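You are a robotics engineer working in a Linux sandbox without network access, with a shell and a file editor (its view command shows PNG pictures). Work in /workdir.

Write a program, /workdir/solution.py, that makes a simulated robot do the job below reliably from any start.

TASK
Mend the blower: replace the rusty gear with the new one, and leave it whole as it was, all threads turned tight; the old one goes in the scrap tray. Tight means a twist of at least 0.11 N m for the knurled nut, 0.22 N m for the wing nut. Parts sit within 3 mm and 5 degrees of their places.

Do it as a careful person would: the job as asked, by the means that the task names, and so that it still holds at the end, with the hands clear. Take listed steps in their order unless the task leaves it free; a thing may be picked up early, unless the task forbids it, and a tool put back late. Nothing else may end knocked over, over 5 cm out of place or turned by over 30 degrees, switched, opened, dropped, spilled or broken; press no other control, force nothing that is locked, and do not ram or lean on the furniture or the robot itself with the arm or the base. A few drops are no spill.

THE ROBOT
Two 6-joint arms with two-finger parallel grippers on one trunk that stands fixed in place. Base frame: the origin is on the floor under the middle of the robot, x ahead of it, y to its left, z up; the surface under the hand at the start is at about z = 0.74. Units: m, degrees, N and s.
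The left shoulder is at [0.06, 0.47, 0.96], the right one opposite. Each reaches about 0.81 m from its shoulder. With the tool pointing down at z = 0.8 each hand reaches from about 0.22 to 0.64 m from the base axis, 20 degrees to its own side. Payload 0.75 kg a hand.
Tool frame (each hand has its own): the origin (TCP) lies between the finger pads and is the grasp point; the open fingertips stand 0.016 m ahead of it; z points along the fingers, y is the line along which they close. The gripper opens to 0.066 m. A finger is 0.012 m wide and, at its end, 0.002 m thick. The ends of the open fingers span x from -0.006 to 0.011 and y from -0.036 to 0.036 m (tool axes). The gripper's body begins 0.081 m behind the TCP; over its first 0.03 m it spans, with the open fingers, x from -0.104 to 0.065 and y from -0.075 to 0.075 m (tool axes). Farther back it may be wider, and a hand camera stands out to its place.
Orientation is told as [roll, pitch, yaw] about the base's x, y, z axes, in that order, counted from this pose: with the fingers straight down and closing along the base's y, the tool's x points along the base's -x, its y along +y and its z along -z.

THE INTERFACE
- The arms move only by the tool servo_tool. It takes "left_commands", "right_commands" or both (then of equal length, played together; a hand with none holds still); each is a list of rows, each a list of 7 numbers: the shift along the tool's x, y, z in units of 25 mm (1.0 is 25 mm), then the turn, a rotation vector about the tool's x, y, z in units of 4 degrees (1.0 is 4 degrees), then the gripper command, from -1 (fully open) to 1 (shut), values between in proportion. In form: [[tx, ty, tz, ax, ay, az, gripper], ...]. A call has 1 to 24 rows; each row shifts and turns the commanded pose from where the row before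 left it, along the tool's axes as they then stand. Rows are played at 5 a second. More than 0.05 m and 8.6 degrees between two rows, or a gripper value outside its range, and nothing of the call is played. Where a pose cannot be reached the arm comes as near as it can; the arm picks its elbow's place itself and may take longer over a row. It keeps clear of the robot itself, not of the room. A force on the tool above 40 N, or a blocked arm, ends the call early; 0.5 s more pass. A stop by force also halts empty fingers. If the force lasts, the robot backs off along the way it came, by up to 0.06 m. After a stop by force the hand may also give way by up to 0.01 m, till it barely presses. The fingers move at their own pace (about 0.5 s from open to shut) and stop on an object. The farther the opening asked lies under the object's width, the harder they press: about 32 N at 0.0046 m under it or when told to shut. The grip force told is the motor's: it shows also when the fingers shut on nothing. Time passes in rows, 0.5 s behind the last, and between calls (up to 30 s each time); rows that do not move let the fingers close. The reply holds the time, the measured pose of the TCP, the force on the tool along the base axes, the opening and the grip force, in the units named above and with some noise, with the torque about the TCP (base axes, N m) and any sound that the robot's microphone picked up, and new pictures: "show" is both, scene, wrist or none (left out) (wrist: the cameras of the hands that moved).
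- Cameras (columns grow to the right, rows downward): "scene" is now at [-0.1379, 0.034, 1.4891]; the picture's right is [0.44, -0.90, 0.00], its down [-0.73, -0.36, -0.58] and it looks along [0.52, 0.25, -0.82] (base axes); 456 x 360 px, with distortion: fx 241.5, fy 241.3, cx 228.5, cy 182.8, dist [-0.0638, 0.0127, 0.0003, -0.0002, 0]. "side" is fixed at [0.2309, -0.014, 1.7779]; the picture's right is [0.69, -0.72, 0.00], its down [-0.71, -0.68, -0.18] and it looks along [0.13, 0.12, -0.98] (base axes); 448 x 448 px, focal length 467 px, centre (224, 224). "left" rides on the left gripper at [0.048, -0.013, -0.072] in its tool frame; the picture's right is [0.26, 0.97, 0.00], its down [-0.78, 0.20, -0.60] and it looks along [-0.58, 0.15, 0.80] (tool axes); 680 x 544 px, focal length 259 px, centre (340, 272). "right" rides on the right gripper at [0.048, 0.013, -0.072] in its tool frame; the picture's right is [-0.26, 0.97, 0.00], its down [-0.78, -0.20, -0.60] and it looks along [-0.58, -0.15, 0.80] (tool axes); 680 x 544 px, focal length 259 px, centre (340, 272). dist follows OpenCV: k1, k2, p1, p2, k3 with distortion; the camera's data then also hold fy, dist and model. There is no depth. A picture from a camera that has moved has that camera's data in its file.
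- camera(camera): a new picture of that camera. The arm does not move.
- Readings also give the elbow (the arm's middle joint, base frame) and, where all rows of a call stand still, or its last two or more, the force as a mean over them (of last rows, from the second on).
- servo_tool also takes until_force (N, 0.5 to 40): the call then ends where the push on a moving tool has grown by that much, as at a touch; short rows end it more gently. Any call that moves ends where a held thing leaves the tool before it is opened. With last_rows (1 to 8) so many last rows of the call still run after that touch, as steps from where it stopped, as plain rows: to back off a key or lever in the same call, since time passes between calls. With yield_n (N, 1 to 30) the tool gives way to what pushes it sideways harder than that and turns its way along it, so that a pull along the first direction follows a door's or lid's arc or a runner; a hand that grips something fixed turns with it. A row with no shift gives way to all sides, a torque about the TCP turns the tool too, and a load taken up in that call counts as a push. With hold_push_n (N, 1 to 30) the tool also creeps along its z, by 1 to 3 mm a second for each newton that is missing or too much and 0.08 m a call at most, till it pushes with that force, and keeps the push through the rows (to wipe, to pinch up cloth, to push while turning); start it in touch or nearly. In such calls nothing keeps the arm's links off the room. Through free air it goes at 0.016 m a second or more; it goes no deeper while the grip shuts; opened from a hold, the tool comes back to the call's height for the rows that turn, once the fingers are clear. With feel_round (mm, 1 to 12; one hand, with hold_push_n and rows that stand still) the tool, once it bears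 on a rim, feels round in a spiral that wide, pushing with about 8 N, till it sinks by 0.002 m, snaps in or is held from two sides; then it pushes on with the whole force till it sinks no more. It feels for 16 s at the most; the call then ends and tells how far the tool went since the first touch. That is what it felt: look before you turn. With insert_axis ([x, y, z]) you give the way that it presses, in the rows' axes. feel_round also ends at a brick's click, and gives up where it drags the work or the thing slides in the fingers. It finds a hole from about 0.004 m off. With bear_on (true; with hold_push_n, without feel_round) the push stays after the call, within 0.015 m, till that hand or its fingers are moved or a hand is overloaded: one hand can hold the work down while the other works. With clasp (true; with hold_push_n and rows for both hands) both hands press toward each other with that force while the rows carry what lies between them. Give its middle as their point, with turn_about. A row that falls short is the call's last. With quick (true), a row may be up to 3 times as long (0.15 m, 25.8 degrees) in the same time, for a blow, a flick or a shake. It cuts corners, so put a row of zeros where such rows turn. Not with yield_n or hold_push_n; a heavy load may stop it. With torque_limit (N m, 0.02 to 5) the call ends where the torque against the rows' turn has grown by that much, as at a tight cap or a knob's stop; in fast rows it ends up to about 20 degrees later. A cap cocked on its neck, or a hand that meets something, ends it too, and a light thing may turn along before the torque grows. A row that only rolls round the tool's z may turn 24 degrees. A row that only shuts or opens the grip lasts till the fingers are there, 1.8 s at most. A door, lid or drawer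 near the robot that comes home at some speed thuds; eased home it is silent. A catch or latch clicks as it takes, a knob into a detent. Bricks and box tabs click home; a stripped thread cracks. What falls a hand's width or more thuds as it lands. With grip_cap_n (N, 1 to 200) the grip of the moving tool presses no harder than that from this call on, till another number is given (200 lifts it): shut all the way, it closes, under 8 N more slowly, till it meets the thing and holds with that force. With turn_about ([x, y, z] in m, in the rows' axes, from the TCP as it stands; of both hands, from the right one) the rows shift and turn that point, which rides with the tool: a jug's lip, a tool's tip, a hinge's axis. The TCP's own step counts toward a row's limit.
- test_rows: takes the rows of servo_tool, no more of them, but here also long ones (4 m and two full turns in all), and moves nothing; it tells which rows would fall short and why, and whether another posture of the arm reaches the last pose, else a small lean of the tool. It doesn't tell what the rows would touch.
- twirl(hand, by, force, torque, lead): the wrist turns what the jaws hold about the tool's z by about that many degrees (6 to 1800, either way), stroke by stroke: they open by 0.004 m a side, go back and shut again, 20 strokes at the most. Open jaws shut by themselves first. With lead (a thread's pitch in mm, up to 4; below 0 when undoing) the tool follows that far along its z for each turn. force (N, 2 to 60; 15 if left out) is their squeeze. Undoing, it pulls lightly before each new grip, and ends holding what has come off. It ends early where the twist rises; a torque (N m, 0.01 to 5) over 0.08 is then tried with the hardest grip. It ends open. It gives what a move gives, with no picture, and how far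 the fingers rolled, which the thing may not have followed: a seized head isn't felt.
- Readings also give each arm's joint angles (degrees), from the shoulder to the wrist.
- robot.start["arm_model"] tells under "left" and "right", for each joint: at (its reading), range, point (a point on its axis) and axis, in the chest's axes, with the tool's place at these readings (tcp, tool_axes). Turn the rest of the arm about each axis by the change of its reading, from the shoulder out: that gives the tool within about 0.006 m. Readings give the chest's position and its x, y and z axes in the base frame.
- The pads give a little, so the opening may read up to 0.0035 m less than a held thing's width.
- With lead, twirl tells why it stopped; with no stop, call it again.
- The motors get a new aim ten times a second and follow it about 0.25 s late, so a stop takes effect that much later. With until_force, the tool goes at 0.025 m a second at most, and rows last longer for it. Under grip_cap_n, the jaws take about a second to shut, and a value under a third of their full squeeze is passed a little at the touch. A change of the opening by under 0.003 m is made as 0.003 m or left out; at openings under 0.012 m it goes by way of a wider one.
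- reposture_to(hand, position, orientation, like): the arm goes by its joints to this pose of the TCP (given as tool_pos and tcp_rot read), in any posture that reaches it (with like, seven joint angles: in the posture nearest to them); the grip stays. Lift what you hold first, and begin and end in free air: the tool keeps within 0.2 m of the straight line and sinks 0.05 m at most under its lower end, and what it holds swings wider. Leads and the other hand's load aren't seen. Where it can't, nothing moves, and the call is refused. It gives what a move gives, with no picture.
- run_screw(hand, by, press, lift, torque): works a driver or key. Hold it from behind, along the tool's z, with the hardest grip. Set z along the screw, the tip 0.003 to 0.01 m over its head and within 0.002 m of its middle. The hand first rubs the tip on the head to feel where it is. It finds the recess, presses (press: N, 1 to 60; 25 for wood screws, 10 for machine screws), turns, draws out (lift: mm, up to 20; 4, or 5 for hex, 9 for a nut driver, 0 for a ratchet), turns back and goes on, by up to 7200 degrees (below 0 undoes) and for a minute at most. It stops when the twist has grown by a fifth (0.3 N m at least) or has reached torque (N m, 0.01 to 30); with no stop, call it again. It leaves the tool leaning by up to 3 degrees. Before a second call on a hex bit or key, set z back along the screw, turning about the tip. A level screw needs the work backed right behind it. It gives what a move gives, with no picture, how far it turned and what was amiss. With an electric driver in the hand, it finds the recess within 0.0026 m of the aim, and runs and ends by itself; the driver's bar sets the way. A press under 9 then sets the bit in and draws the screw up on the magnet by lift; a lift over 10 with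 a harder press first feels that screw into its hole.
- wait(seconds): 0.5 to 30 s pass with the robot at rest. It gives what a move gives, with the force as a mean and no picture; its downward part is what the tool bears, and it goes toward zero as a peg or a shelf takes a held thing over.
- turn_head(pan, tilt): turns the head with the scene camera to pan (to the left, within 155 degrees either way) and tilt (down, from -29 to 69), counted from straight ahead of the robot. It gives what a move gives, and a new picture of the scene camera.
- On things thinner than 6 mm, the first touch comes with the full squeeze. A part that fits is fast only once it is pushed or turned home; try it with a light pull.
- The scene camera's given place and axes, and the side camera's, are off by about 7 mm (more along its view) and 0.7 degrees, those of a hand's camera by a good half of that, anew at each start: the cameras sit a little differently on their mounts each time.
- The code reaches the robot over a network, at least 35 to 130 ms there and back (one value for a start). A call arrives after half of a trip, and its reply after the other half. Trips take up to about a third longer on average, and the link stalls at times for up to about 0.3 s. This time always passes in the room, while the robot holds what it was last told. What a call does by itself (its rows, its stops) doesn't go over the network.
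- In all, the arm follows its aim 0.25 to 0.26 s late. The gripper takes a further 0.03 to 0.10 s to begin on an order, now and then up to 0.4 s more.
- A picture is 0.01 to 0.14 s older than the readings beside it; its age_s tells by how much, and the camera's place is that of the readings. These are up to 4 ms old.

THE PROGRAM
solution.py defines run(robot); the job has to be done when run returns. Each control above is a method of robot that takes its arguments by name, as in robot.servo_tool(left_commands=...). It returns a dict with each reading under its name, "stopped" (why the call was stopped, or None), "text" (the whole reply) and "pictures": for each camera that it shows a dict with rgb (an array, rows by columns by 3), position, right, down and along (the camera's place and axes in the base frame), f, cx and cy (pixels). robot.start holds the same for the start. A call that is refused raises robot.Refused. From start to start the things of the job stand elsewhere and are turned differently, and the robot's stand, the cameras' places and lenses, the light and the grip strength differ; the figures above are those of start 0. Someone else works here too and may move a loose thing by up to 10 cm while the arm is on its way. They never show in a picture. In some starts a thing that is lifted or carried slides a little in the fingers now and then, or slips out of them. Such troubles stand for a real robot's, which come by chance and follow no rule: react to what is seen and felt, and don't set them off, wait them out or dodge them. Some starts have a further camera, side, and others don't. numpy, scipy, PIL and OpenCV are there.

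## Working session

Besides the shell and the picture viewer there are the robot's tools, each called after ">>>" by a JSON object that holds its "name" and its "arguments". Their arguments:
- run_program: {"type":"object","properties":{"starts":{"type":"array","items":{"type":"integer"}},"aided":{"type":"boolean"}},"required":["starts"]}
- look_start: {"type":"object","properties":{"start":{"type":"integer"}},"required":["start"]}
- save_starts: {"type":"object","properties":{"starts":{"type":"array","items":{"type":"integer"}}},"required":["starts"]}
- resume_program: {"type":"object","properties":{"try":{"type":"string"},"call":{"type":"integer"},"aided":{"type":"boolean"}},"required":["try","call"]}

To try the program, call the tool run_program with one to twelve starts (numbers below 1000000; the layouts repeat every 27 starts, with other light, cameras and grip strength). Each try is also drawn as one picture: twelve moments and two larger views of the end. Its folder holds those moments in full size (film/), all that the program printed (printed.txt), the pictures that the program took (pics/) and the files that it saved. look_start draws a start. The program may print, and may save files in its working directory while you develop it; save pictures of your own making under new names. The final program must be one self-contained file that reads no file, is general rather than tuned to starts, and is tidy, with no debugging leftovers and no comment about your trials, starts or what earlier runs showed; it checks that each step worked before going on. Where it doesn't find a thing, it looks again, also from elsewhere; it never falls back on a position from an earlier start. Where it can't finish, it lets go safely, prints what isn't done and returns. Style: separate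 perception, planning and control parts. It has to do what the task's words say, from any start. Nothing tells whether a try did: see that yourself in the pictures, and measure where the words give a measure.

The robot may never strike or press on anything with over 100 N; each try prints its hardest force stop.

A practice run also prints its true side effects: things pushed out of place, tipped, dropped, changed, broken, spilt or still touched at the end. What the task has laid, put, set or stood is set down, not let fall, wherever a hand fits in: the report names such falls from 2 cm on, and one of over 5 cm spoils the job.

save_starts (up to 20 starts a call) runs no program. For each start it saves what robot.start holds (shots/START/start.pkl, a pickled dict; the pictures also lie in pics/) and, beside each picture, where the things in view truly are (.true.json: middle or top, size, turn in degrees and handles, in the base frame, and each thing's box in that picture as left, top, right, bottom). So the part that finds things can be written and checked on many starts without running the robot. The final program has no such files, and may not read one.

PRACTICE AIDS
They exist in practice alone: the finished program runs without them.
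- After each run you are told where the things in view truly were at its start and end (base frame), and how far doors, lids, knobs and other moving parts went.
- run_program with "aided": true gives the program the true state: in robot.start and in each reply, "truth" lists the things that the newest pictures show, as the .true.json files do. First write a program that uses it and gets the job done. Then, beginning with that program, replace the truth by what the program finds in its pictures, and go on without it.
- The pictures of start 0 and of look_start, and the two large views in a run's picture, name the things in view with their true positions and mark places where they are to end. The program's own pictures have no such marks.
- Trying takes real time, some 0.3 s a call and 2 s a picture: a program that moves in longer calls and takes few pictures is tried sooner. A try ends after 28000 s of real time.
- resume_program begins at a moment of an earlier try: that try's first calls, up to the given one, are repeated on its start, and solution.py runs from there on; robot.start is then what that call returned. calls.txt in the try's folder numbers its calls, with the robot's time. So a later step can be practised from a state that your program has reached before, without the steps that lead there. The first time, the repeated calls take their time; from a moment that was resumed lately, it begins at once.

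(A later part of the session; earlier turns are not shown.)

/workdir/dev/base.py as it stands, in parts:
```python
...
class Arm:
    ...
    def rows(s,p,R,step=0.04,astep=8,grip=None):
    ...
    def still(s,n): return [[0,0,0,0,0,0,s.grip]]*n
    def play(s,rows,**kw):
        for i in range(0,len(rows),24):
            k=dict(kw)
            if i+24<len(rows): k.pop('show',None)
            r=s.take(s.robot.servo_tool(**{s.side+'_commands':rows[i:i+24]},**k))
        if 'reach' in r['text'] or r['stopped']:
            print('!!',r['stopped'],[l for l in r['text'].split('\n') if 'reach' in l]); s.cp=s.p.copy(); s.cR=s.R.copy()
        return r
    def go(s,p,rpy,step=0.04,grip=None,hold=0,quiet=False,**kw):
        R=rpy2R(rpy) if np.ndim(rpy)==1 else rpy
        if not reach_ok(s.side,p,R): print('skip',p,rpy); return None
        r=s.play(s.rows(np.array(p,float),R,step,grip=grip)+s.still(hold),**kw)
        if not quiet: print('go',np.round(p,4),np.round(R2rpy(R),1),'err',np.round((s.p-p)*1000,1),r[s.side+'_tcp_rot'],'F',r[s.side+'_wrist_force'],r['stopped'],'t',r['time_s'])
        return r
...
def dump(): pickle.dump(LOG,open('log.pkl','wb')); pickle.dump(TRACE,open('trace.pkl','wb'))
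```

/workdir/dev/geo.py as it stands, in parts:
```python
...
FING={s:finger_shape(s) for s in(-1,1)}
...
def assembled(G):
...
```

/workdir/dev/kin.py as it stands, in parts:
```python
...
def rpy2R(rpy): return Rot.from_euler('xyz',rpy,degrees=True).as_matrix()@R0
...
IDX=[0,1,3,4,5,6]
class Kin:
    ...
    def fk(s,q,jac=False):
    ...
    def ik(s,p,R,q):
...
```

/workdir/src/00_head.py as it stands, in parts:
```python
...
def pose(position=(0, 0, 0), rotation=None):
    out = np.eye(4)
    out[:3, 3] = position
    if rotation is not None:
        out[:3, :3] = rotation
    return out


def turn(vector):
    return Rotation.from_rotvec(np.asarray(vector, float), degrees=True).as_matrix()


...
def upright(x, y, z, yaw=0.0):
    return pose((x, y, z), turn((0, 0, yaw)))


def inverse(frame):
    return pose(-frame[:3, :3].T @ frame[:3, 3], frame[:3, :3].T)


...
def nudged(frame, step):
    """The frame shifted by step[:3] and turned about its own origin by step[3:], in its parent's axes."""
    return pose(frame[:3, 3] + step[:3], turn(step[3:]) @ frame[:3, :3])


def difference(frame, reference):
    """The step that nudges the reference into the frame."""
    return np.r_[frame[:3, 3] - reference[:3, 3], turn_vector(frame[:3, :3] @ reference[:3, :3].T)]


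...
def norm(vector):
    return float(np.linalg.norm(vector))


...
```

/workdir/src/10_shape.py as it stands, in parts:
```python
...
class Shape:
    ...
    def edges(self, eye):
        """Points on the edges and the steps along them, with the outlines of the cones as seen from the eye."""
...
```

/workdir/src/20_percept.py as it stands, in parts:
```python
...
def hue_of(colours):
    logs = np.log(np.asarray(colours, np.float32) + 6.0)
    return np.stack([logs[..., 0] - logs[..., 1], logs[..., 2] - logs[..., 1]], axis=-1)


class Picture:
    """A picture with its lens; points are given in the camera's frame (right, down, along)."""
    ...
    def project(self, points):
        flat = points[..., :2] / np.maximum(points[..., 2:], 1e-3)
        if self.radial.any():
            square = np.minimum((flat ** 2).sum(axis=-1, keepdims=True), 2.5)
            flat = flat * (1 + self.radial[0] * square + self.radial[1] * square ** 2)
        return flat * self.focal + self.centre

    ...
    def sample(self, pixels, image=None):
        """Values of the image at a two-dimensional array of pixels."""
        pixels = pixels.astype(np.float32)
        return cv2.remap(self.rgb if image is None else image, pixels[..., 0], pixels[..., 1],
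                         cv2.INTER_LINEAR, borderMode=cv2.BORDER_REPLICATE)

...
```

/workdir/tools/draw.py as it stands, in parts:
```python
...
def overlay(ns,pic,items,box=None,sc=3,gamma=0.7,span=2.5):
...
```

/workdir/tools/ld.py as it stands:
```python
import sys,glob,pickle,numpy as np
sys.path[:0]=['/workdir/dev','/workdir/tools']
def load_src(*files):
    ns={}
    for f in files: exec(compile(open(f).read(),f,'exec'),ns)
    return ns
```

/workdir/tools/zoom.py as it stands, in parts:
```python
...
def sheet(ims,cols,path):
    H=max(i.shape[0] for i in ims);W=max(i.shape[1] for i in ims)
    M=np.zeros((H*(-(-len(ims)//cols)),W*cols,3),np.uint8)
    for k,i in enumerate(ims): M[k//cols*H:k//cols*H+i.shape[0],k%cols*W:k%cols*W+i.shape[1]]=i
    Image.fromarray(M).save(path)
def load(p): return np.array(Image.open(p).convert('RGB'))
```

View /workdir/out/a.png

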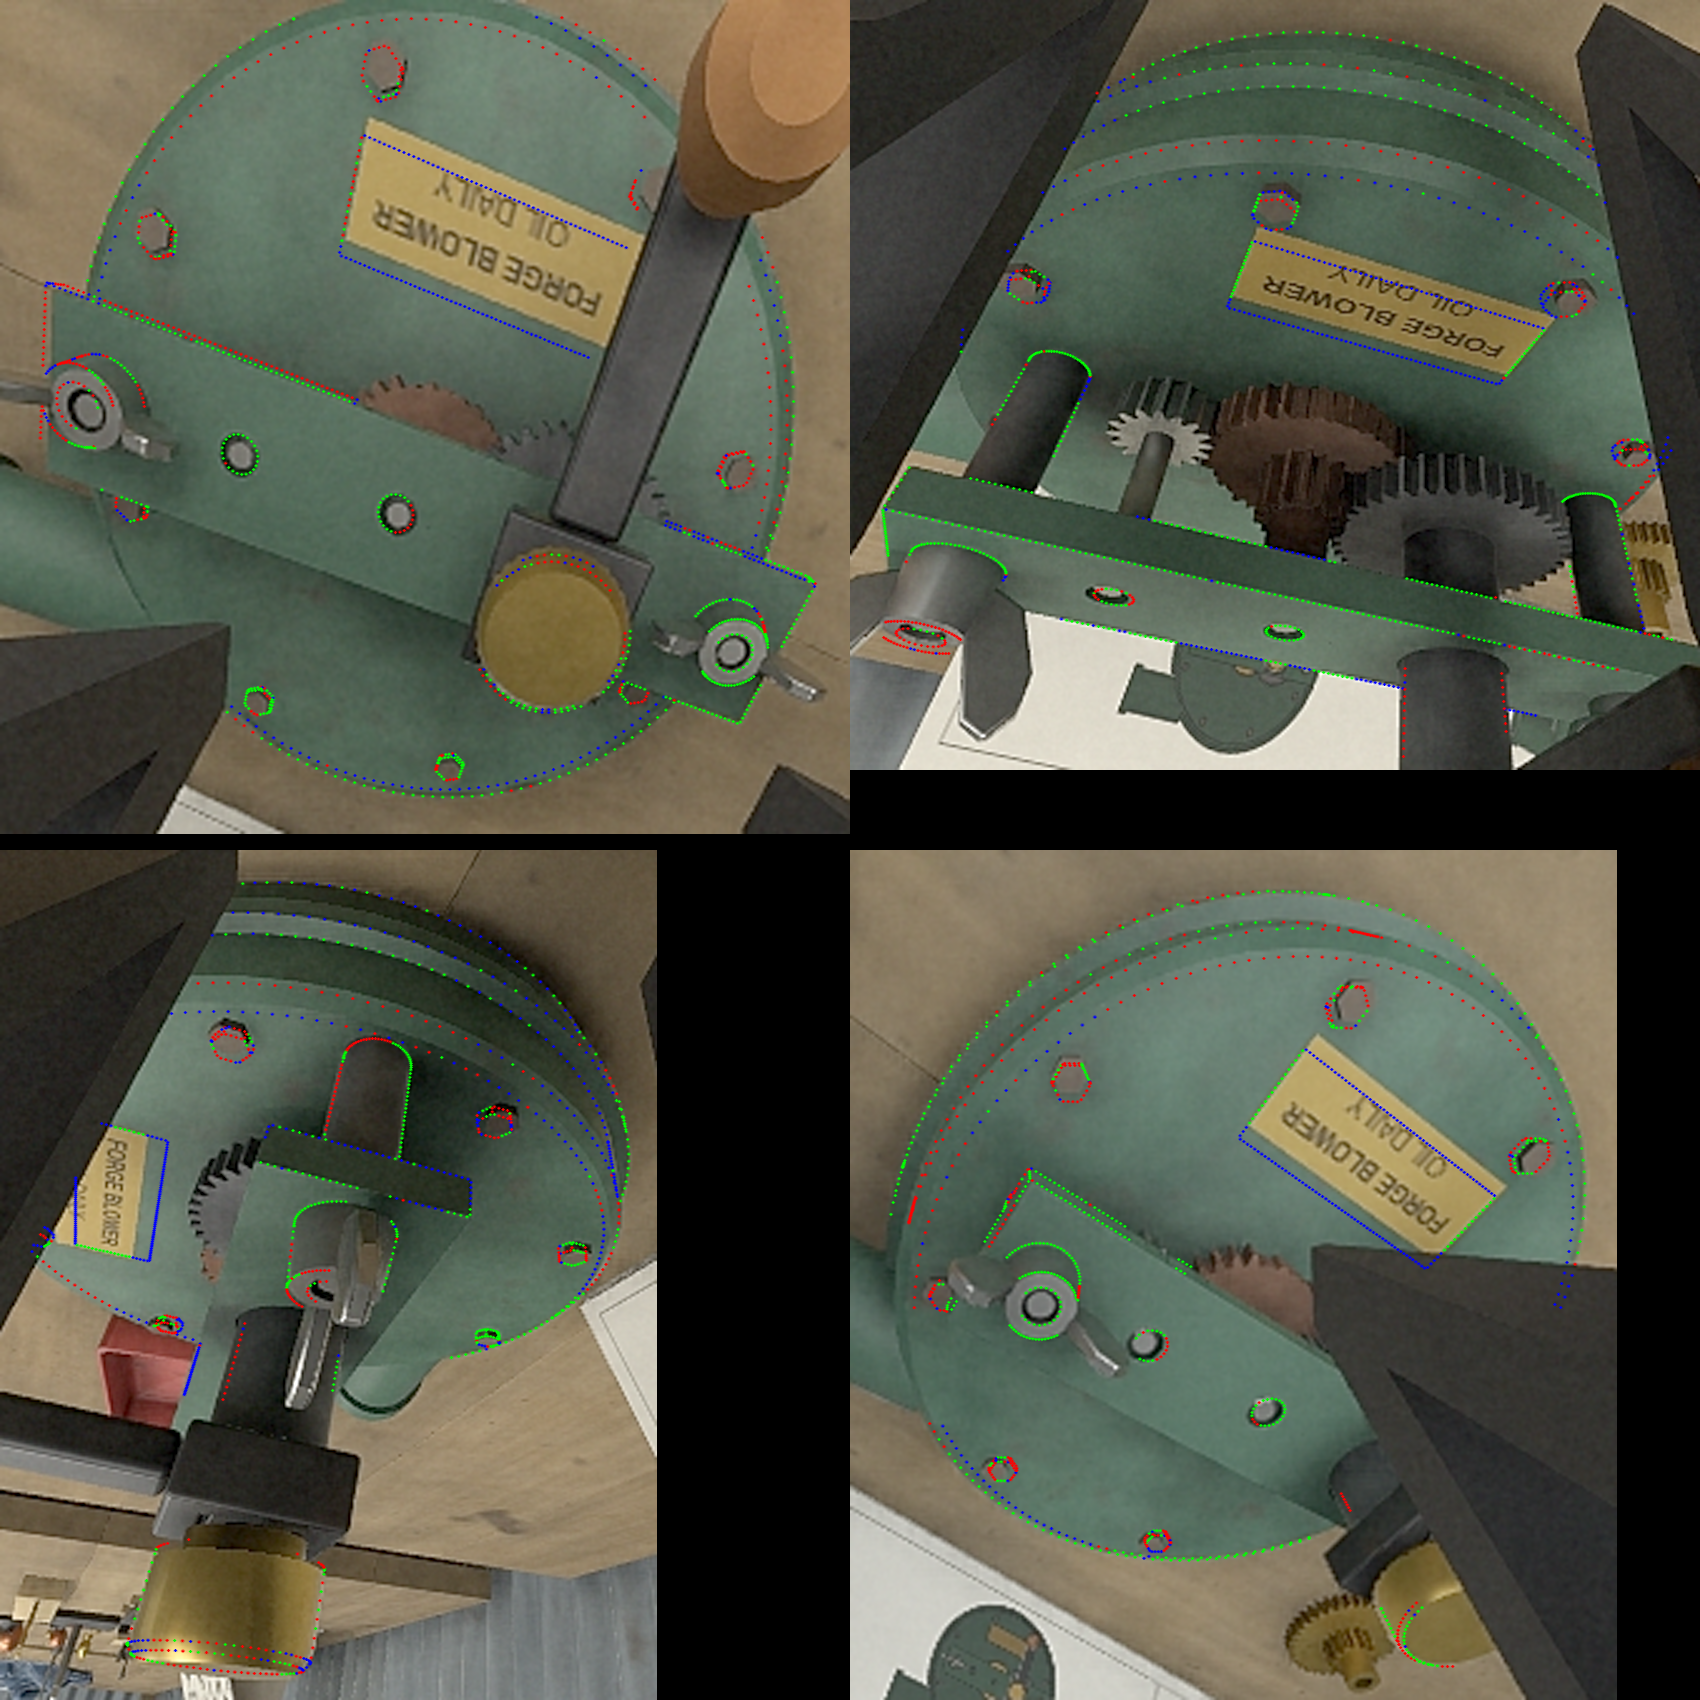

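```bash
cd /workdir; cat > tools/geofit.py <<'E'
import numpy as np
def geofit(ns,build,G,free,views,spans=(4,3,2,2,1.5,1.5),sig=3.0,verbose=True,bias=False):
    """views: dict(pic,pose,others,prior(optional 6x6),centre(optional))"""
    ap=ns['apply'];G=dict(G);G0=dict(G);n=len(free)
    for span in spans:
        S=build(G);D=[]
        for k in free:
            g=dict(G);g[k]+=1e-3;D.append(build(g))
        A=np.eye(n+1)/sig**2;b=np.r_[[(G0[k]-G[k])/sig**2 for k in free],0];back=[];allm=[]
        if not bias: A[n,n]=1e9
        for v in views:
            pic,fr=v['pic'],v['pose']
            e=ns['visible_edges'](pic,S,fr,v['others'])
            if len(e.index)<10: continue
            off,cf=ns['find_edges'](pic,e,e.pixels,span); sc=0.35*span
            w=e.weights*cf/(1+(off/sc)**2)**2/(8*sc)**2
            Jp=ns['edge_slopes'](pic,e,fr); eye=ns['inverse'](fr)[:3,3]; Jg=np.zeros((len(off),n+1))
            n0=len(S.edges(eye)[0])
            for j,d in enumerate(D):
                P=d.edges(eye)[0]
                if len(P)==n0: Jg[:,j]=((pic.project(ap(fr,P[e.index]))-e.pixels)*e.normals).sum(1)/1e-3
            c=pic.sample(e.pixels[:,None]+e.normals[:,None]*(off[:,None]+np.array([-2,2]))[...,None]).mean(2)
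            Jg[:,n]=(c[:,1]-c[:,0])/(c.sum(1)+1)
            pr=v.get('prior',ns['spread'](10,3)); e0=ns['difference'](v['centre'],fr) if 'centre' in v else np.zeros(6)
            Hpp=Jp.T@(Jp*w[:,None])+pr;Hpg=Jp.T@(Jg*w[:,None]);bp=Jp.T@(w*off)+pr@e0
            K=np.linalg.solve(Hpp,np.c_[Hpg,bp])
            A+=Jg.T@(Jg*w[:,None])-Hpg.T@K[:,:-1];b+=Jg.T@(w*off)-Hpg.T@K[:,-1];back.append((v,K))
            v['support']=(e.weights*(cf>0.15)*(abs(off)<0.9)).sum()/e.weights.sum(); allm.append(abs(off)[cf>0.15])
        d=np.linalg.solve(A,b)
        for k,x in zip(free,d): G[k]+=x*1.3
        for v,K in back: v['pose']=ns['nudged'](v['pose'],(K[:,-1]-K[:,:-1]@d)*1.3)
        if verbose: print('span',span,'median',np.median(np.concatenate(allm)).round(3),'support',np.mean([v['support'] for v,_ in back]).round(3),'bias',d[-1].round(3))
    sd=np.sqrt(np.diag(np.linalg.inv(A)))
    print(', '.join('%s=%.2f(%.2f)'%(k,G[k],s) for k,s in zip(free,sd)))
    return G
E
cat > /tmp/a.py <<'E'
import sys; sys.path[:0]=['tools']
from ld import *; from zoom import *; from draw import *; from geofit import *
ns=load_src('src/00_head.py','src/10_shape.py','src/20_percept.py','dev/geo.py'); globals().update(ns)
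F=pickle.load(open('out/F4.pkl','rb'))
views=[dict(pic=Picture(v['r']['pictures'][v['side']]),pose=v['pose'],others=list(zip((FING[-1],FING[1]),v['fg'])),v=v) for v in F if v['i'] not in (3,4,5,6,7,16,20,12,38,47)]
G.update(ly0=-72,ly1=-48,rt=96,zb=45,rbolt=87,hbolt=3,wh=11)
free=[k for k in G if k not in('top','zf2','xa','xb','rfan','zfan0','zfan1')]
G=geofit(ns,assembled,G,free,views,spans=(4,4,3,3,2,2,2,1.5,1.5,1.5,1.5))
geofit(ns,assembled,G,free,views,spans=(1.5,),bias=True)
pickle.dump(G,open('out/G.pkl','wb'))
S=assembled(G)
sheet([overlay(ns,v['pic'],[(S,v['pose'],v['others'])],sc=700) for v in views if v['v']['i'] in(8,31,36,41)],2,'out/a.png')
for v in views: v['v']['pose']=v['pose']
pickle.dump(F,open('out/F4b.pkl','wb'))
E
time python3 /tmp/a.py
```

```text
span 4 median 0.567 support 0.623 bias 0.0
span 4 median 0.275 support 0.746 bias 0.0
span 3 median 0.205 support 0.785 bias 0.0
span 3 median 0.177 support 0.791 bias -0.0
span 2 median 0.16 support 0.811 bias -0.0
span 2 median 0.146 support 0.81 bias -0.0
span 2 median 0.141 support 0.81 bias -0.0
span 1.5 median 0.138 support 0.822 bias -0.0
span 1.5 median 0.136 support 0.822 bias -0.0
span 1.5 median 0.135 support 0.822 bias -0.0
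span 1.5 median 0.135 support 0.822 bias -0.0
rt=96.97(0.17), rb=100.93(0.17), zb=45.94(0.25), rf=105.91(0.19), zf0=20.50(1.41), zf1=28.08(0.42), rbolt=88.00(0.17), hexr=4.57(0.10), hbolt=3.03(0.27), boltph=22.01(0.10), lx0=-35.10(0.27), lx1=35.08(0.20), ly0=-72.07(0.15), ly1=-47.93(0.14), lz=50.32(0.21), xpost=-40.01(0.20), xfan=39.49(0.21), xg=0.50(0.21), rpil=7.90(0.20), bx0=-100.08(0.22), bx1=83.98(0.21), bw=19.00(0.12), bz0=86.12(0.24), bz1=93.84(0.23), rh=4.60(0.09), wr0=9.33(0.16), wr1=7.81(0.11), wh=11.15(0.19), wrh=4.30(0.08), kr=14.70(0.24), kz0=135.05(0.68), kz1=145.21(0.82), kr1=13.04(0.13), kz2=148.15(0.35), krn=10.46(0.69), rsh=11.85(0.23)
span 1.5 median 0.134 support 0.822 bias -0.126
rt=96.98(0.17), rb=100.93(0.17), zb=46.00(0.25), rf=105.92(0.19), zf0=20.68(1.41), zf1=28.14(0.42), rbolt=88.00(0.17), hexr=4.57(0.10), hbolt=3.06(0.27), boltph=22.00(0.10), lx0=-35.07(0.27), lx1=35.06(0.20), ly0=-72.04(0.16), ly1=-47.97(0.14), lz=50.34(0.21), xpost=-40.01(0.20), xfan=39.50(0.21), xg=0.51(0.21), rpil=7.93(0.20), bx0=-100.09(0.22), bx1=83.98(0.21), bw=19.00(0.12), bz0=86.16(0.24), bz1=93.87(0.23), rh=4.63(0.10), wr0=9.35(0.16), wr1=7.77(0.12), wh=11.15(0.19), wrh=4.33(0.09), kr=14.76(0.24), kz0=135.09(0.68), kz1=144.99(0.82), kr1=13.02(0.13), kz2=148.17(0.35), krn=10.51(0.69), rsh=11.90(0.24)
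real	0m34.539s
user	0m59.794s
sys	0m2.353s
```

View /workdir/out/a.png

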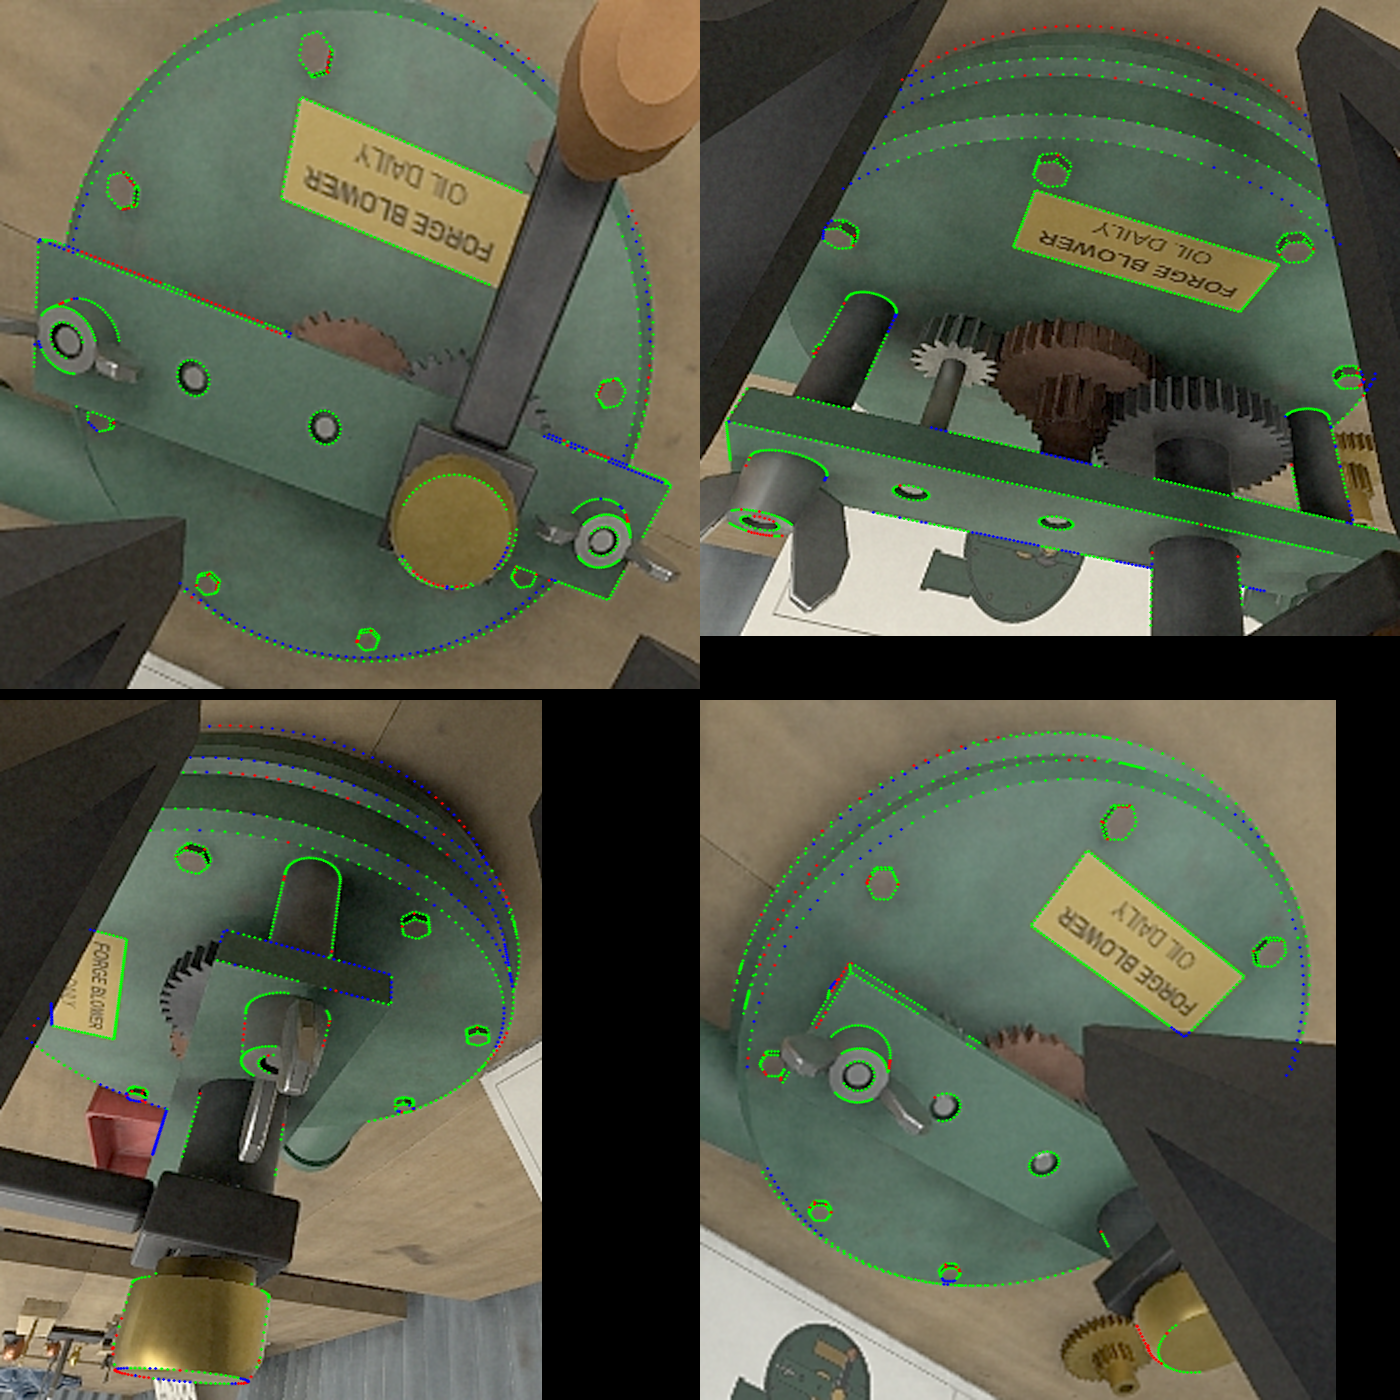

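```bash
cd /workdir; cat > /tmp/k.py <<'E'
import sys; sys.path[:0]=['tools']
from ld import *
ns=load_src('src/00_head.py','src/10_shape.py','src/20_percept.py','dev/geo.py'); globals().update(ns)
from kin import *
from scipy.optimize import least_squares
F=pickle.load(open('out/F4b.pkl','rb')); F=[v for v in F if v['i'] not in (3,4,5,6,7,16,20,12,38,47)]
L=pickle.load(open('runs/005_start4/log.pkl','rb'))
side='left';K=Kin(L[0],side)
F=[v for v in F if v['side']==side]
H=upright(402,80,740,-86)@pose((8,0,0))
M0=pose([48.35,-12.85,-71.35],turn([-31.12,-23.96,72.45]))
def tool(v): r=v['r']; return pose(np.array(r[side+'_tool_pos'])*1000,rpy2R(r[side+'_tcp_rot']))
Q=[np.array(v['r'][side+'_joint angles'])[IDX] for v in F]
def frames(q):
    p,R,J=K.fk(q,True); J=J.copy(); J[:3]*=1000*np.pi/180; return J
Js=[frames(q) for q in Q]
def model(x,mode,v,q,J):
    T=tool(v); dq=x[:6].copy()
    if mode>=1:
        e1=np.radians(80-q[1]); e2=e1-np.radians(q[2]-11.2)
        dq[1]+=x[15]*np.cos(e1)+x[16]*np.cos(e2); dq[2]+=x[17]*np.cos(e2)
    if mode>=2:
        dq+=x[18:24]*(q-Q[3])/50
    T=nudged(T,J@dq)
    if mode>=3: T=nudged(T,np.r_[x[24:27],0,0,0]); T[:3,3]+=x[27]*(T[:3,3]-[400,80,900])/100
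    return T@nudged(M0,x[6:12])
def res(x,mode,show=False):
    Hh=nudged(H,np.r_[x[12:14],0,0,0,x[14]]);o=[]
    for v,q,J in zip(F,Q,Js):
        cam=model(x,mode,v,q,J); true=Hh@inverse(v['pose'])
        d=difference(true@inverse(M0),cam@inverse(M0)); o.append(d*[1,1,1,3,3,3])
        if show: print(v['i'],q,d.round(1))
    return np.r_[np.ravel(o),x[:6]/10,x[6:9]/10,x[9:12]/1,x[12:14]/0.5,x[14]/0.3,x[15:]/10]
for mode in range(4):
    s=least_squares(res,np.zeros(28),args=(mode,),loss='soft_l1')
    print(mode,np.sqrt((s.fun[:6*len(F)].reshape(-1,6)**2).mean(0)).round(2)/[1,1,1,3,3,3],'\n off',s.x[:6].round(2),'mount',s.x[6:12].round(2),'H',s.x[12:15].round(2),s.x[15:].round(2))
    if mode==1: res(s.x,mode,True)
Hh=H
for v in F[::3]: print(v['i'],difference(Hh@inverse(v['pose'])@inverse(nudged(M0,s.x[6:12])),tool(v)).round(1))
E
python3 /tmp/k.py
```

```text
0 [1.08       0.55       2.18       0.34       0.24666667 0.13333333] 
 off [-1.18 -0.85 -0.07  4.88 -0.78  1.97] mount [-0.53 -0.14  1.75  0.47 -0.11 -0.11] H [ 1.55 -3.78 -0.11] [0. 0. 0. 0. 0. 0. 0. 0. 0. 0. 0. 0. 0.]
1 [1.05       0.6        2.23       0.35333333 0.20666667 0.15      ] 
 off [-1.23  0.4  -1.97  4.87 -1.3   1.97] mount [-0.41 -0.09 -0.52  0.48 -0.11 -0.1 ] H [ 1.13 -2.47 -0.09] [ 0.26 -1.59  2.65  0.    0.    0.    0.    0.    0.    0.    0.    0.
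  0.  ]
1 [49.5  2.8 82.2  0.  95.6 49.5] [ 2.4  1.   0.9 -0.1  0.3  0. ]
2 [46.7 28.2 60.9  0.1 90.9 50.2] [ 0.5  0.5 -0.4 -0.   0.1  0.2]
8 [46.6 29.  66.4  0.1 84.3 50.5] [ 0.2  0.3 -0.5  0.   0.   0. ]
9 [46.6 28.9 67.5  0.2 83.5 10.6] [ 0.3  0.  -0.3 -0.1 -0.   0.1]
10 [ 46.6  29.   67.6   0.   83.4 -29.3] [-0.1 -0.1 -0.5 -0.2 -0.   0.1]
11 [ 46.7  29.   67.6   0.   83.6 -69.2] [-0.6 -0.3 -0.3 -0.2 -0.1  0.1]
13 [ 46.7  29.   67.6  -0.1  83.3 -69.7] [-0.5 -0.2 -0.1 -0.1 -0.1 -0. ]
14 [ 46.7  29.   67.6  -0.1  83.6 -29.5] [-0.2 -0.1 -0.2 -0.  -0.1  0. ]
15 [46.7 29.  67.6  0.1 83.5 10.2] [ 0.3  0.1 -0.2 -0.1 -0.   0.1]
17 [46.7 29.  67.6  0.1 83.4 90.2] [ 0.1  0.7 -0.2 -0.   0.1  0.1]
18 [4.670e+01 2.900e+01 6.770e+01 1.000e-01 8.340e+01 1.303e+02] [-0.1  0.9 -0.2 -0.1  0.1  0.1]
19 [46.7 29.  67.6  0.2 83.6 90.5] [ 0.2  0.9 -0.2  0.   0.   0.1]
21 [43.  23.4 81.2  0.1 77.  46.9] [ 0.6  0.4 -0.5  0.1  0.   0. ]
22 [50.7 41.1 47.9  0.  90.9 54.6] [-0.5  0.8 -0.3 -0.1  0.   0.1]
23 [43.6 36.9 58.6  0.  86.4 47.5] [ 0.1  0.7 -0.6  0.1 -0.   0.2]
24 [51.2 24.2 77.7  0.  79.7 55.2] [ 0.3 -0.3  0.5  0.  -0.  -0. ]
25 [56.3 24.2 75.5 -0.1 80.5 60.3] [-0.1 -0.6  0.9  0.1 -0.   0. ]
26 [ 5.200e+01  7.500e+00  1.013e+02 -1.000e-01  7.250e+01  5.600e+01] [ 1.  -0.1  0.9  0.   0.1 -0.1]
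27 [46.8 28.5 52.5 -0.1 98.8 50.8] [ 0.4  1.3 -0.4  0.   0.1  0.3]
28 [63.5 25.2 72.8 -0.2 81.5 67.4] [-0.5 -0.9  1.2 -0.1 -0.1 -0. ]
29 [63.4 29.3 81.7 -0.2 68.4 67.5] [-1.2 -0.8  1.  -0.1  0.1 -0.1]
30 [62.8 34.1 81.7 -0.2 63.9 66.9] [-1.5 -0.6  1.2 -0.1  0.1 -0.1]
31 [63.3 36.6 85.3 -0.3 57.5 67.4] [-2.1 -0.4  0.7 -0.   0.1 -0.2]
32 [ 69.3  36.5  91.1 -19.   50.8  85. ] [-3.  -0.5  1.3  0.  -0.  -0.1]
33 [63.8 27.3 73.2 -0.4 81.4 68. ] [-0.2 -0.8  1.6 -0.1 -0.   0.1]
34 [ 36.   14.   97.8   0.1  67.5 -49.7] [ 0.   0.2 -0.4  0.   0.  -0.1]
35 [ 38.1  21.3  99.2   0.   58.8 -47.9] [-0.8  0.4 -0.6  0.1  0.1 -0.1]
36 [ 37.3  24.6 103.    0.   51.7 -48.6] [-2.2  0.6 -1.   0.   0.2 -0.2]
37 [ 29.3  22.4 113.7  28.7  37.5 -79. ] [  0.7  -0.4 -11.6  -1.9  -1.   -0.6]
39 [ 36.   12.2  92.8   0.3  76.1 -50.2] [ 1.1  0.4 -0.3  0.   0.1 -0. ]
2 [0.8        0.38       2.13       0.4        0.21666667 0.14333333] 
 off [-1.36 -1.4   0.15  4.87 -1.22  1.94] mount [-0.89 -0.12  2.06  0.49 -0.12 -0.04] H [ 0.22 -0.24 -0.04] [ 2.22 -1.68  1.13  0.84 -1.55 -0.48 -0.67 -0.18  0.12  0.    0.    0.
  0.  ]
3 [0.72       0.44       2.21       0.34       0.21666667 0.12333333] 
 off [-1.34 -0.66 -1.17  4.88 -1.03  1.88] mount [-1.08 -0.31 -2.17  0.45 -0.11 -0.17] H [ 0.01 -0.01  0.02] [ 1.26 -0.77  1.15  0.24 -1.18 -0.33 -0.15 -0.28  0.06 -3.54  3.41 -2.3
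  0.36]
1 [-6.4 -2.6  3.  -4.6  2.8  2.8]
9 [-4.7 -2.8  3.4 -4.6  2.3  3.8]
13 [-4.7 -2.9  3.5 -4.7  2.3  3.8]
17 [-5.  -2.9  3.5 -4.5  2.5  3.9]
21 [-4.5 -3.5  2.7 -4.5  2.   4.5]
24 [-5.7 -3.6  3.8 -4.3  2.6  4.2]
27 [-5.1 -1.6  3.3 -4.5  2.4  2.7]
30 [-5.9 -3.8  4.9 -3.6  3.2  5.2]
33 [-7.1 -3.1  4.9 -3.7  3.5  4.2]
36 [-2.  -3.   2.  -4.2  1.   6. ]
```

```bash
cd /workdir; cat > /tmp/c.py <<'E'
import sys,json; sys.path[:0]=['tools']
from ld import *
ns=load_src('src/00_head.py','src/10_shape.py','src/20_percept.py'); globals().update(ns)
def mode(h,c,r):
    c=np.array(c)
    for i in range(10):
        k=np.linalg.norm(h-c,axis=1)<r
        if k.sum()<3: return c*np.nan,k
        c=h[k].mean(0)
    return c,k
for s in range(0,27,1):
    d=pickle.load(open(f'shots/{s}/start.pkl','rb'));o=''
    for cam in('left','scene'):
        rgb=cv2.GaussianBlur(d['pictures'][cam]['rgb'].astype(np.float32),(0,0),0.8);h=hue_of(rgb)
        ok=rgb[...,1]>35
        t,k=mode(h[ok],(0.2,-0.38),0.18); br=np.median(rgb[...,1][ok][k])
        o+=' %s t%s %3d'%(cam[0],t.round(2),br)
        for th in json.load(open(f'shots/{s}/pics/000_{cam}.true.json'))['things']:
            if th['name'] in('blower housing','new gear'):
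                l,tp,r,b=th['box']; hh=h[tp:b,l:r].reshape(-1,2)-t
                if th['name']=='new gear':
                    w,hg=r-l,b-tp; o+=' gear%s'%np.median(h[tp+hg//4:b-hg//4,l+w//4:r-w//4].reshape(-1,2)-t,0).round(2)
                else:
                    o+=' g%s'%mode(hh,(-.6,.2),.2)[0].round(2)
                    if cam=='left': o+=' l%s'%mode(hh,(0,-.45),.12)[0].round(2)
    print(s,o)
E
python3 /tmp/c.py
```

```text
0  l t[ 0.22 -0.32] 113 g[-0.4   0.13] l[ 0.03 -0.34] gear[-0.02 -0.39] s t[ 0.16 -0.28]  90 g[-0.41  0.09] gear[ 0.1  -0.55]
1  l t[ 0.15 -0.29] 105 g[-0.42  0.13] l[ 0.02 -0.33] gear[ 0.06 -0.48] s t[ 0.19 -0.3 ] 101 g[-0.4   0.09] gear[ 0.12 -0.62]
2  l t[ 0.07 -0.22] 135 g[-0.42  0.13] l[ 0.03 -0.34] gear[-0.04 -0.37] s t[ 0.11 -0.24] 115 g[-0.38  0.09] gear[ 0.09 -0.51]
3  l t[ 0.16 -0.29] 111 g[-0.41  0.13] l[ 0.02 -0.32] gear[ 0.09 -0.57] s t[ 0.16 -0.27]  70 g[-0.39  0.08] gear[ 0.11 -0.6 ]
4  l t[ 0.17 -0.33] 102 g[-0.41  0.12] l[ 0.02 -0.37] gear[ 0.08 -0.55] s t[ 0.15 -0.26]  91 g[-0.38  0.09] gear[ 0.1  -0.55]
5  l t[ 0.11 -0.24] 101 g[-0.41  0.13] l[ 0.03 -0.33] gear[ 0.05 -0.45] s t[ 0.14 -0.24]  89 g[-0.4   0.09] gear[ 0.1  -0.59]
6  l t[ 0.15 -0.28]  93 g[-0.41  0.12] l[ 0.02 -0.29] gear[ 0.08 -0.52] s t[ 0.17 -0.29]  90 g[-0.41  0.1 ] gear[ 0.13 -0.63]
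7  l t[ 0.14 -0.26] 110 g[-0.42  0.12] l[ 0.02 -0.34] gear[ 0.08 -0.54] s t[ 0.12 -0.24]  97 g[-0.39  0.08] gear[ 0.11 -0.57]
8  l t[ 0.08 -0.27] 103 g[-0.42  0.12] l[ 0.02 -0.28] gear[ 0.06 -0.46] s t[ 0.16 -0.27] 102 g[-0.38  0.08] gear[ 0.12 -0.53]
9  l t[ 0.15 -0.28]  99 g[-0.42  0.12] l[ 0.02 -0.34] gear[ 0.07 -0.5 ] s t[ 0.15 -0.3 ]  96 g[-0.41  0.1 ] gear[ 0.09 -0.56]
10  l t[ 0.08 -0.22] 108 g[-0.41  0.14] l[ 0.04 -0.42] gear[ 0.03 -0.43] s t[ 0.14 -0.29] 108 g[-0.42  0.1 ] gear[ 0.09 -0.55]
11  l t[ 0.18 -0.32]  89 g[-0.4   0.14] l[ 0.02 -0.35] gear[ 0.06 -0.48] s t[ 0.19 -0.27]  91 g[-0.37  0.09] gear[ 0.14 -0.64]
12  l t[ 0.17 -0.33]  92 g[-0.42  0.12] l[ 0.02 -0.32] gear[ 0.06 -0.45] s t[ 0.14 -0.3 ]  99 g[-0.38  0.08] gear[ 0.09 -0.56]
13  l t[ 0.15 -0.29]  86 g[-0.43  0.13] l[ 0.02 -0.35] gear[ 0.07 -0.48] s t[ 0.15 -0.3 ]  84 g[-0.4   0.08] gear[ 0.12 -0.59]
14  l t[ 0.15 -0.29]  91 g[-0.43  0.13] l[ 0.02 -0.33] gear[ 0.06 -0.45] s t[ 0.14 -0.29]  87 g[-0.42  0.1 ] gear[ 0.08 -0.52]
15  l t[ 0.16 -0.3 ]  86 g[-0.42  0.13] l[ 0.04 -0.42] gear[ 0.03 -0.42] s t[ 0.17 -0.28]  98 g[-0.4   0.09] gear[ 0.1  -0.55]
16  l t[ 0.16 -0.29] 104 g[-0.41  0.12] l[ 0.02 -0.31] gear[ 0.06 -0.47] s t[ 0.15 -0.27]  93 g[-0.41  0.1 ] gear[ 0.1  -0.57]
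17  l t[ 0.1  -0.22] 104 g[-0.43  0.13] l[ 0.04 -0.43] gear[ 0.06 -0.46] s t[ 0.12 -0.24] 110 g[-0.4  0.1] gear[ 0.12 -0.57]
18  l t[ 0.11 -0.24] 101 g[-0.42  0.13] l[ 0.03 -0.33] gear[-0.04 -0.29] s t[ 0.09 -0.22] 104 g[-0.38  0.09] gear[ 0.11 -0.54]
19  l t[ 0.13 -0.29]  89 g[-0.42  0.13] l[ 0.03 -0.28] gear[ 0.05 -0.45] s t[ 0.13 -0.27]  82 g[-0.4   0.09] gear[ 0.11 -0.65]
20  l t[ 0.15 -0.28] 102 g[-0.42  0.12] l[ 0.03 -0.39] gear[ 0.07 -0.5 ] s t[ 0.13 -0.26]  91 g[-0.38  0.09] gear[ 0.1  -0.51]
21  l t[ 0.17 -0.28]  95 g[-0.42  0.13] l[ 0.03 -0.35] gear[ 0.05 -0.44] s t[ 0.12 -0.26] 104 g[-0.39  0.1 ] gear[ 0.1  -0.57]
22  l t[ 0.14 -0.31] 137 g[-0.41  0.13] l[ 0.01 -0.28] gear[-0.12  0.23] s t[ 0.14 -0.28] 108 g[-0.38  0.09] gear[ 0.1  -0.52]
23  l t[ 0.18 -0.28]  79 g[-0.42  0.13] l[ 0.02 -0.28] gear[ 0.05 -0.45] s t[ 0.12 -0.25]  99 g[-0.41  0.09] gear[ 0.11 -0.59]
24  l t[ 0.15 -0.3 ] 110 g[-0.41  0.13] l[ 0.03 -0.35] gear[ 0.06 -0.46] s t[ 0.18 -0.32]  98 g[-0.39  0.1 ] gear[ 0.09 -0.59]
25  l t[ 0.15 -0.29] 111 g[-0.42  0.12] l[ 0.02 -0.31] gear[ 0.11 -0.6 ] s t[ 0.13 -0.28]  93 g[-0.39  0.09] gear[ 0.11 -0.56]
26  l t[ 0.15 -0.31] 101 g[-0.41  0.14] l[ 0.04 -0.42] gear[ 0.08 -0.53] s t[ 0.13 -0.28] 113 g[-0.38  0.09] gear[ 0.11 -0.54]
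```

```bash
cd /workdir; cat > dev/e4.py <<'E'
def run(robot):
    L=Arm(robot,'left'); K=Kin(robot.start,'left')
    def q(): return K.ik(L.p,L.R,np.array(L.r['left_joint angles'])[IDX])
    def rep(tag):
        qm=q(); qc=K.ik(L.cp,L.cR,qm)
        print('%-10s'%tag,'cmd-meas',np.round(qc-qm,2),'err',np.round((L.p-L.cp)*1000,1),'F',L.r.get('left_mean force'),L.r['left_wrist_torque'],L.r['time_s'])
    def qrows(qs):
        out=[]
        for x in qs:
            p,R=K.fk(x); out+=L.rows(p,R)
        return out
    for P in ([0.42,0.12,0.97],[0.35,0.4,0.85]):
        L.go(P,[0,0,0],hold=2,quiet=True); rep('go')
        for i in range(2): L.play(L.still(3)); rep('still')
        q0=K.ik(L.cp,L.cR,q())
        for s in (1,-1):
            L.play(qrows([q0+s*np.ones(6)*1.5*k/4 for k in range(1,5)])+L.still(2)); rep('all%+d'%s)
            L.play(L.still(3)); rep('still')
        for amp in (1.0,1.5):
            for s in (1,-1):
                L.play(qrows([q0+s*1.5*np.ones(6)])+L.still(2))
                seq=[]
                for a in (-1,0.8,-0.6,0.45,-0.3,0.2,-0.1,0): seq+= [q0+s*a*amp*np.ones(6)]*2
                L.play(qrows(seq)+L.still(2)); rep('dither%.1f'%amp)
        for k in range(1,9):
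            L.play(qrows([q0+0.15*k*np.ones(6)])+L.still(1)); print(k*0.15,np.round(q()-q0,2))
        for k in range(7,-6,-1):
            L.play(qrows([q0+0.15*k*np.ones(6)])+L.still(1)); print(round(k*0.15,2),np.round(q()-q0,2))
        L.go([0.38,0.3,1.0],[0,0,0],quiet=True)
    L.go([0.35,0.42,0.80],[0,0,0],grip=1,hold=3,quiet=True)
    for z in np.arange(0.77,0.725,-0.004):
        L.go([0.35,0.42,z],[0,0,0],hold=2,quiet=True); rep('%.3f %.1f'%(z,L.p[2]*1000))
    L.go([0.35,0.42,0.85],[0,0,0],hold=2,quiet=True)
    dump()
E
cat dev/kin.py dev/base.py dev/e4.py > solution.py
```

```text
(no output)
```

>>> {"name": "run_program", "arguments": {"starts": [4]}}

```text
start 4: the program ran to its end; ended at 127 s after 88 calls; force stops 5, the hardest at 55 N; side effects: none; picture: runs/006_start4/film.png
truly, at the start (base frame, m): blower housing middle [0.404, 0.052, 0.81], turned -86.0 degrees; new gear middle [0.505, 0.27, 0.757], turned -135.0 degrees; crank wheel middle [0.399, 0.112, 0.836], turned -86.0 degrees; gear bridge middle [0.402, 0.08, 0.83], turned -86.0 degrees; crank middle [0.361, 0.11, 0.886], turned -176.0 degrees; knurled nut middle [0.399, 0.112, 0.879], turned -86.0 degrees; wing nut middle [0.396, 0.158, 0.846], turned -86.0 degrees; wing nut middle [0.407, 0.003, 0.846], turned -86.0 degrees; rusty gear middle [0.402, 0.072, 0.808], turned -86.0 degrees; tray top [0.409, -0.175, 0.744], turned -80.0 degrees; scrap tray middle [0.409, -0.175, 0.754], turned -80.0 degrees
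truly, at the end (base frame, m): blower housing middle [0.404, 0.052, 0.81], turned -86.0 degrees; new gear middle [0.505, 0.27, 0.757], turned -135.0 degrees; crank wheel middle [0.399, 0.112, 0.836], turned -86.0 degrees; gear bridge middle [0.402, 0.08, 0.83], turned -86.0 degrees; crank middle [0.361, 0.11, 0.886], turned -176.0 degrees; knurled nut middle [0.399, 0.112, 0.879], turned -86.0 degrees; wing nut middle [0.396, 0.158, 0.846], turned -86.0 degrees; wing nut middle [0.407, 0.003, 0.846], turned -86.0 degrees; rusty gear middle [0.402, 0.072, 0.808], turned -86.0 degrees; tray top [0.409, -0.175, 0.744], turned -80.0 degrees; scrap tray middle [0.409, -0.175, 0.754], turned -80.0 degrees; blower leaflet middle [0.673, 0.203, 0.873], turned -95.0 degrees
58]
-0.15 [-0.13  0.63  0.17  1.11  0.04 -1.09]
-0.3 [-0.17  0.57  0.02  0.45 -0.04 -0.88]
-0.45 [-0.22  0.56 -0.24  0.36 -0.07 -0.86]
-0.6 [-0.45  0.47 -0.43  0.31 -0.4  -0.96]
-0.75 [-0.65  0.27 -0.68  0.19 -0.34 -1.08]
0.770 774.2 cmd-meas [-0.06  0.36  0.86 -1.22 -0.72  0.98] err [ 5.1 -3.4  4.2] F [1.33, 0.4, 4.29] [0.05, 0.19, -0.02] 113.7
0.766 771.0 cmd-meas [-0.13  0.55  0.81 -1.21 -0.76  0.92] err [ 5.2 -3.7  5. ] F [1.97, 0.11, 4.46] [0.03, 0.24, -0.02] 114.9
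0.762 767.2 cmd-meas [-0.1   0.66  0.69 -1.24 -0.75  1.08] err [ 4.7 -3.5  5.2] F [1.99, 0.37, 4.56] [0.05, 0.21, -0.11] 116.0
0.758 763.0 cmd-meas [-0.09  0.67  0.61 -1.3  -0.78  1.15] err [ 4.1 -3.4  5. ] F [1.42, 0.39, 4.93] [0.05, 0.27, -0.06] 117.2
0.754 759.1 cmd-meas [-0.18  0.72  0.56 -1.3  -0.67  0.98] err [ 4.2 -3.8  5.1] F [1.56, 0.73, 4.88] [0.08, 0.27, -0.09] 118.4
0.750 756.1 cmd-meas [-0.18  0.94  0.52 -1.33 -0.85  1.  ] err [ 4.1 -3.8  6.1] F [1.83, 0.84, 6.44] [0.06, 0.28, 0.01] 119.5
0.746 755.9 cmd-meas [-0.15  1.71  0.45 -1.3  -1.45  1.01] err [ 4.3 -3.6  9.9] F [-5.22, 3.36, 24.82] [0.06, 0.6, 0.0] 120.7
!! stopped in row 3 (left hand): the force on the tool passed its limit at 41 N (the readings are from after the stop); the commanded pose is now the measured one []
0.742 756.0 cmd-meas [-0. -0.  0.  0.  0. -0.] err [0. 0. 0.] F [-9.9, 4.42, 35.68] [-0.04, 0.18, 0.04] 121.9
!! stopped in row 3 (left hand): the force on the tool passed its limit at 52 N (the readings are from after the stop); the commanded pose is now the measured one []
0.738 756.0 cmd-meas [ 0. -0.  0. -0. -0.  0.] err [0. 0. 0.] F [-12.08, -3.6, 39.05] [-0.07, -0.21, 0.06] 122.9
!! stopped in row 3 (left hand): the force on the tool passed its limit at 53 N (the readings are from after the stop); the commanded pose is now the measured one []
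0.734 755.9 cmd-meas [ 0. -0.  0.  0.  0. -0.] err [0. 0. 0.] F [-17.91, -1.33, 41.17] [-0.08, -0.12, 0.07] 123.9
!! stopped in row 3 (left hand): the force on the tool passed its limit at 55 N (the readings are from after the stop); the commanded pose is now the measured one []
0.730 756.0 cmd-meas [ 0. -0. -0.  0.  0.  0.] err [0. 0. 0.] F [-19.18, -1.33, 44.54] [-0.1, -0.09, 0.05] 124.9
!! stopped in row 3 (left hand): the force on the tool passed its limit at 55 N (the readings are from after the stop); the commanded pose is now the measured one []
0.726 755.9 cmd-meas [ 0. -0.  0. -0.  0.  0.] err [0. 0. 0.] F [-21.59, 0.43, 51.52] [-0.02, 0.15, 0.08] 125.9
```

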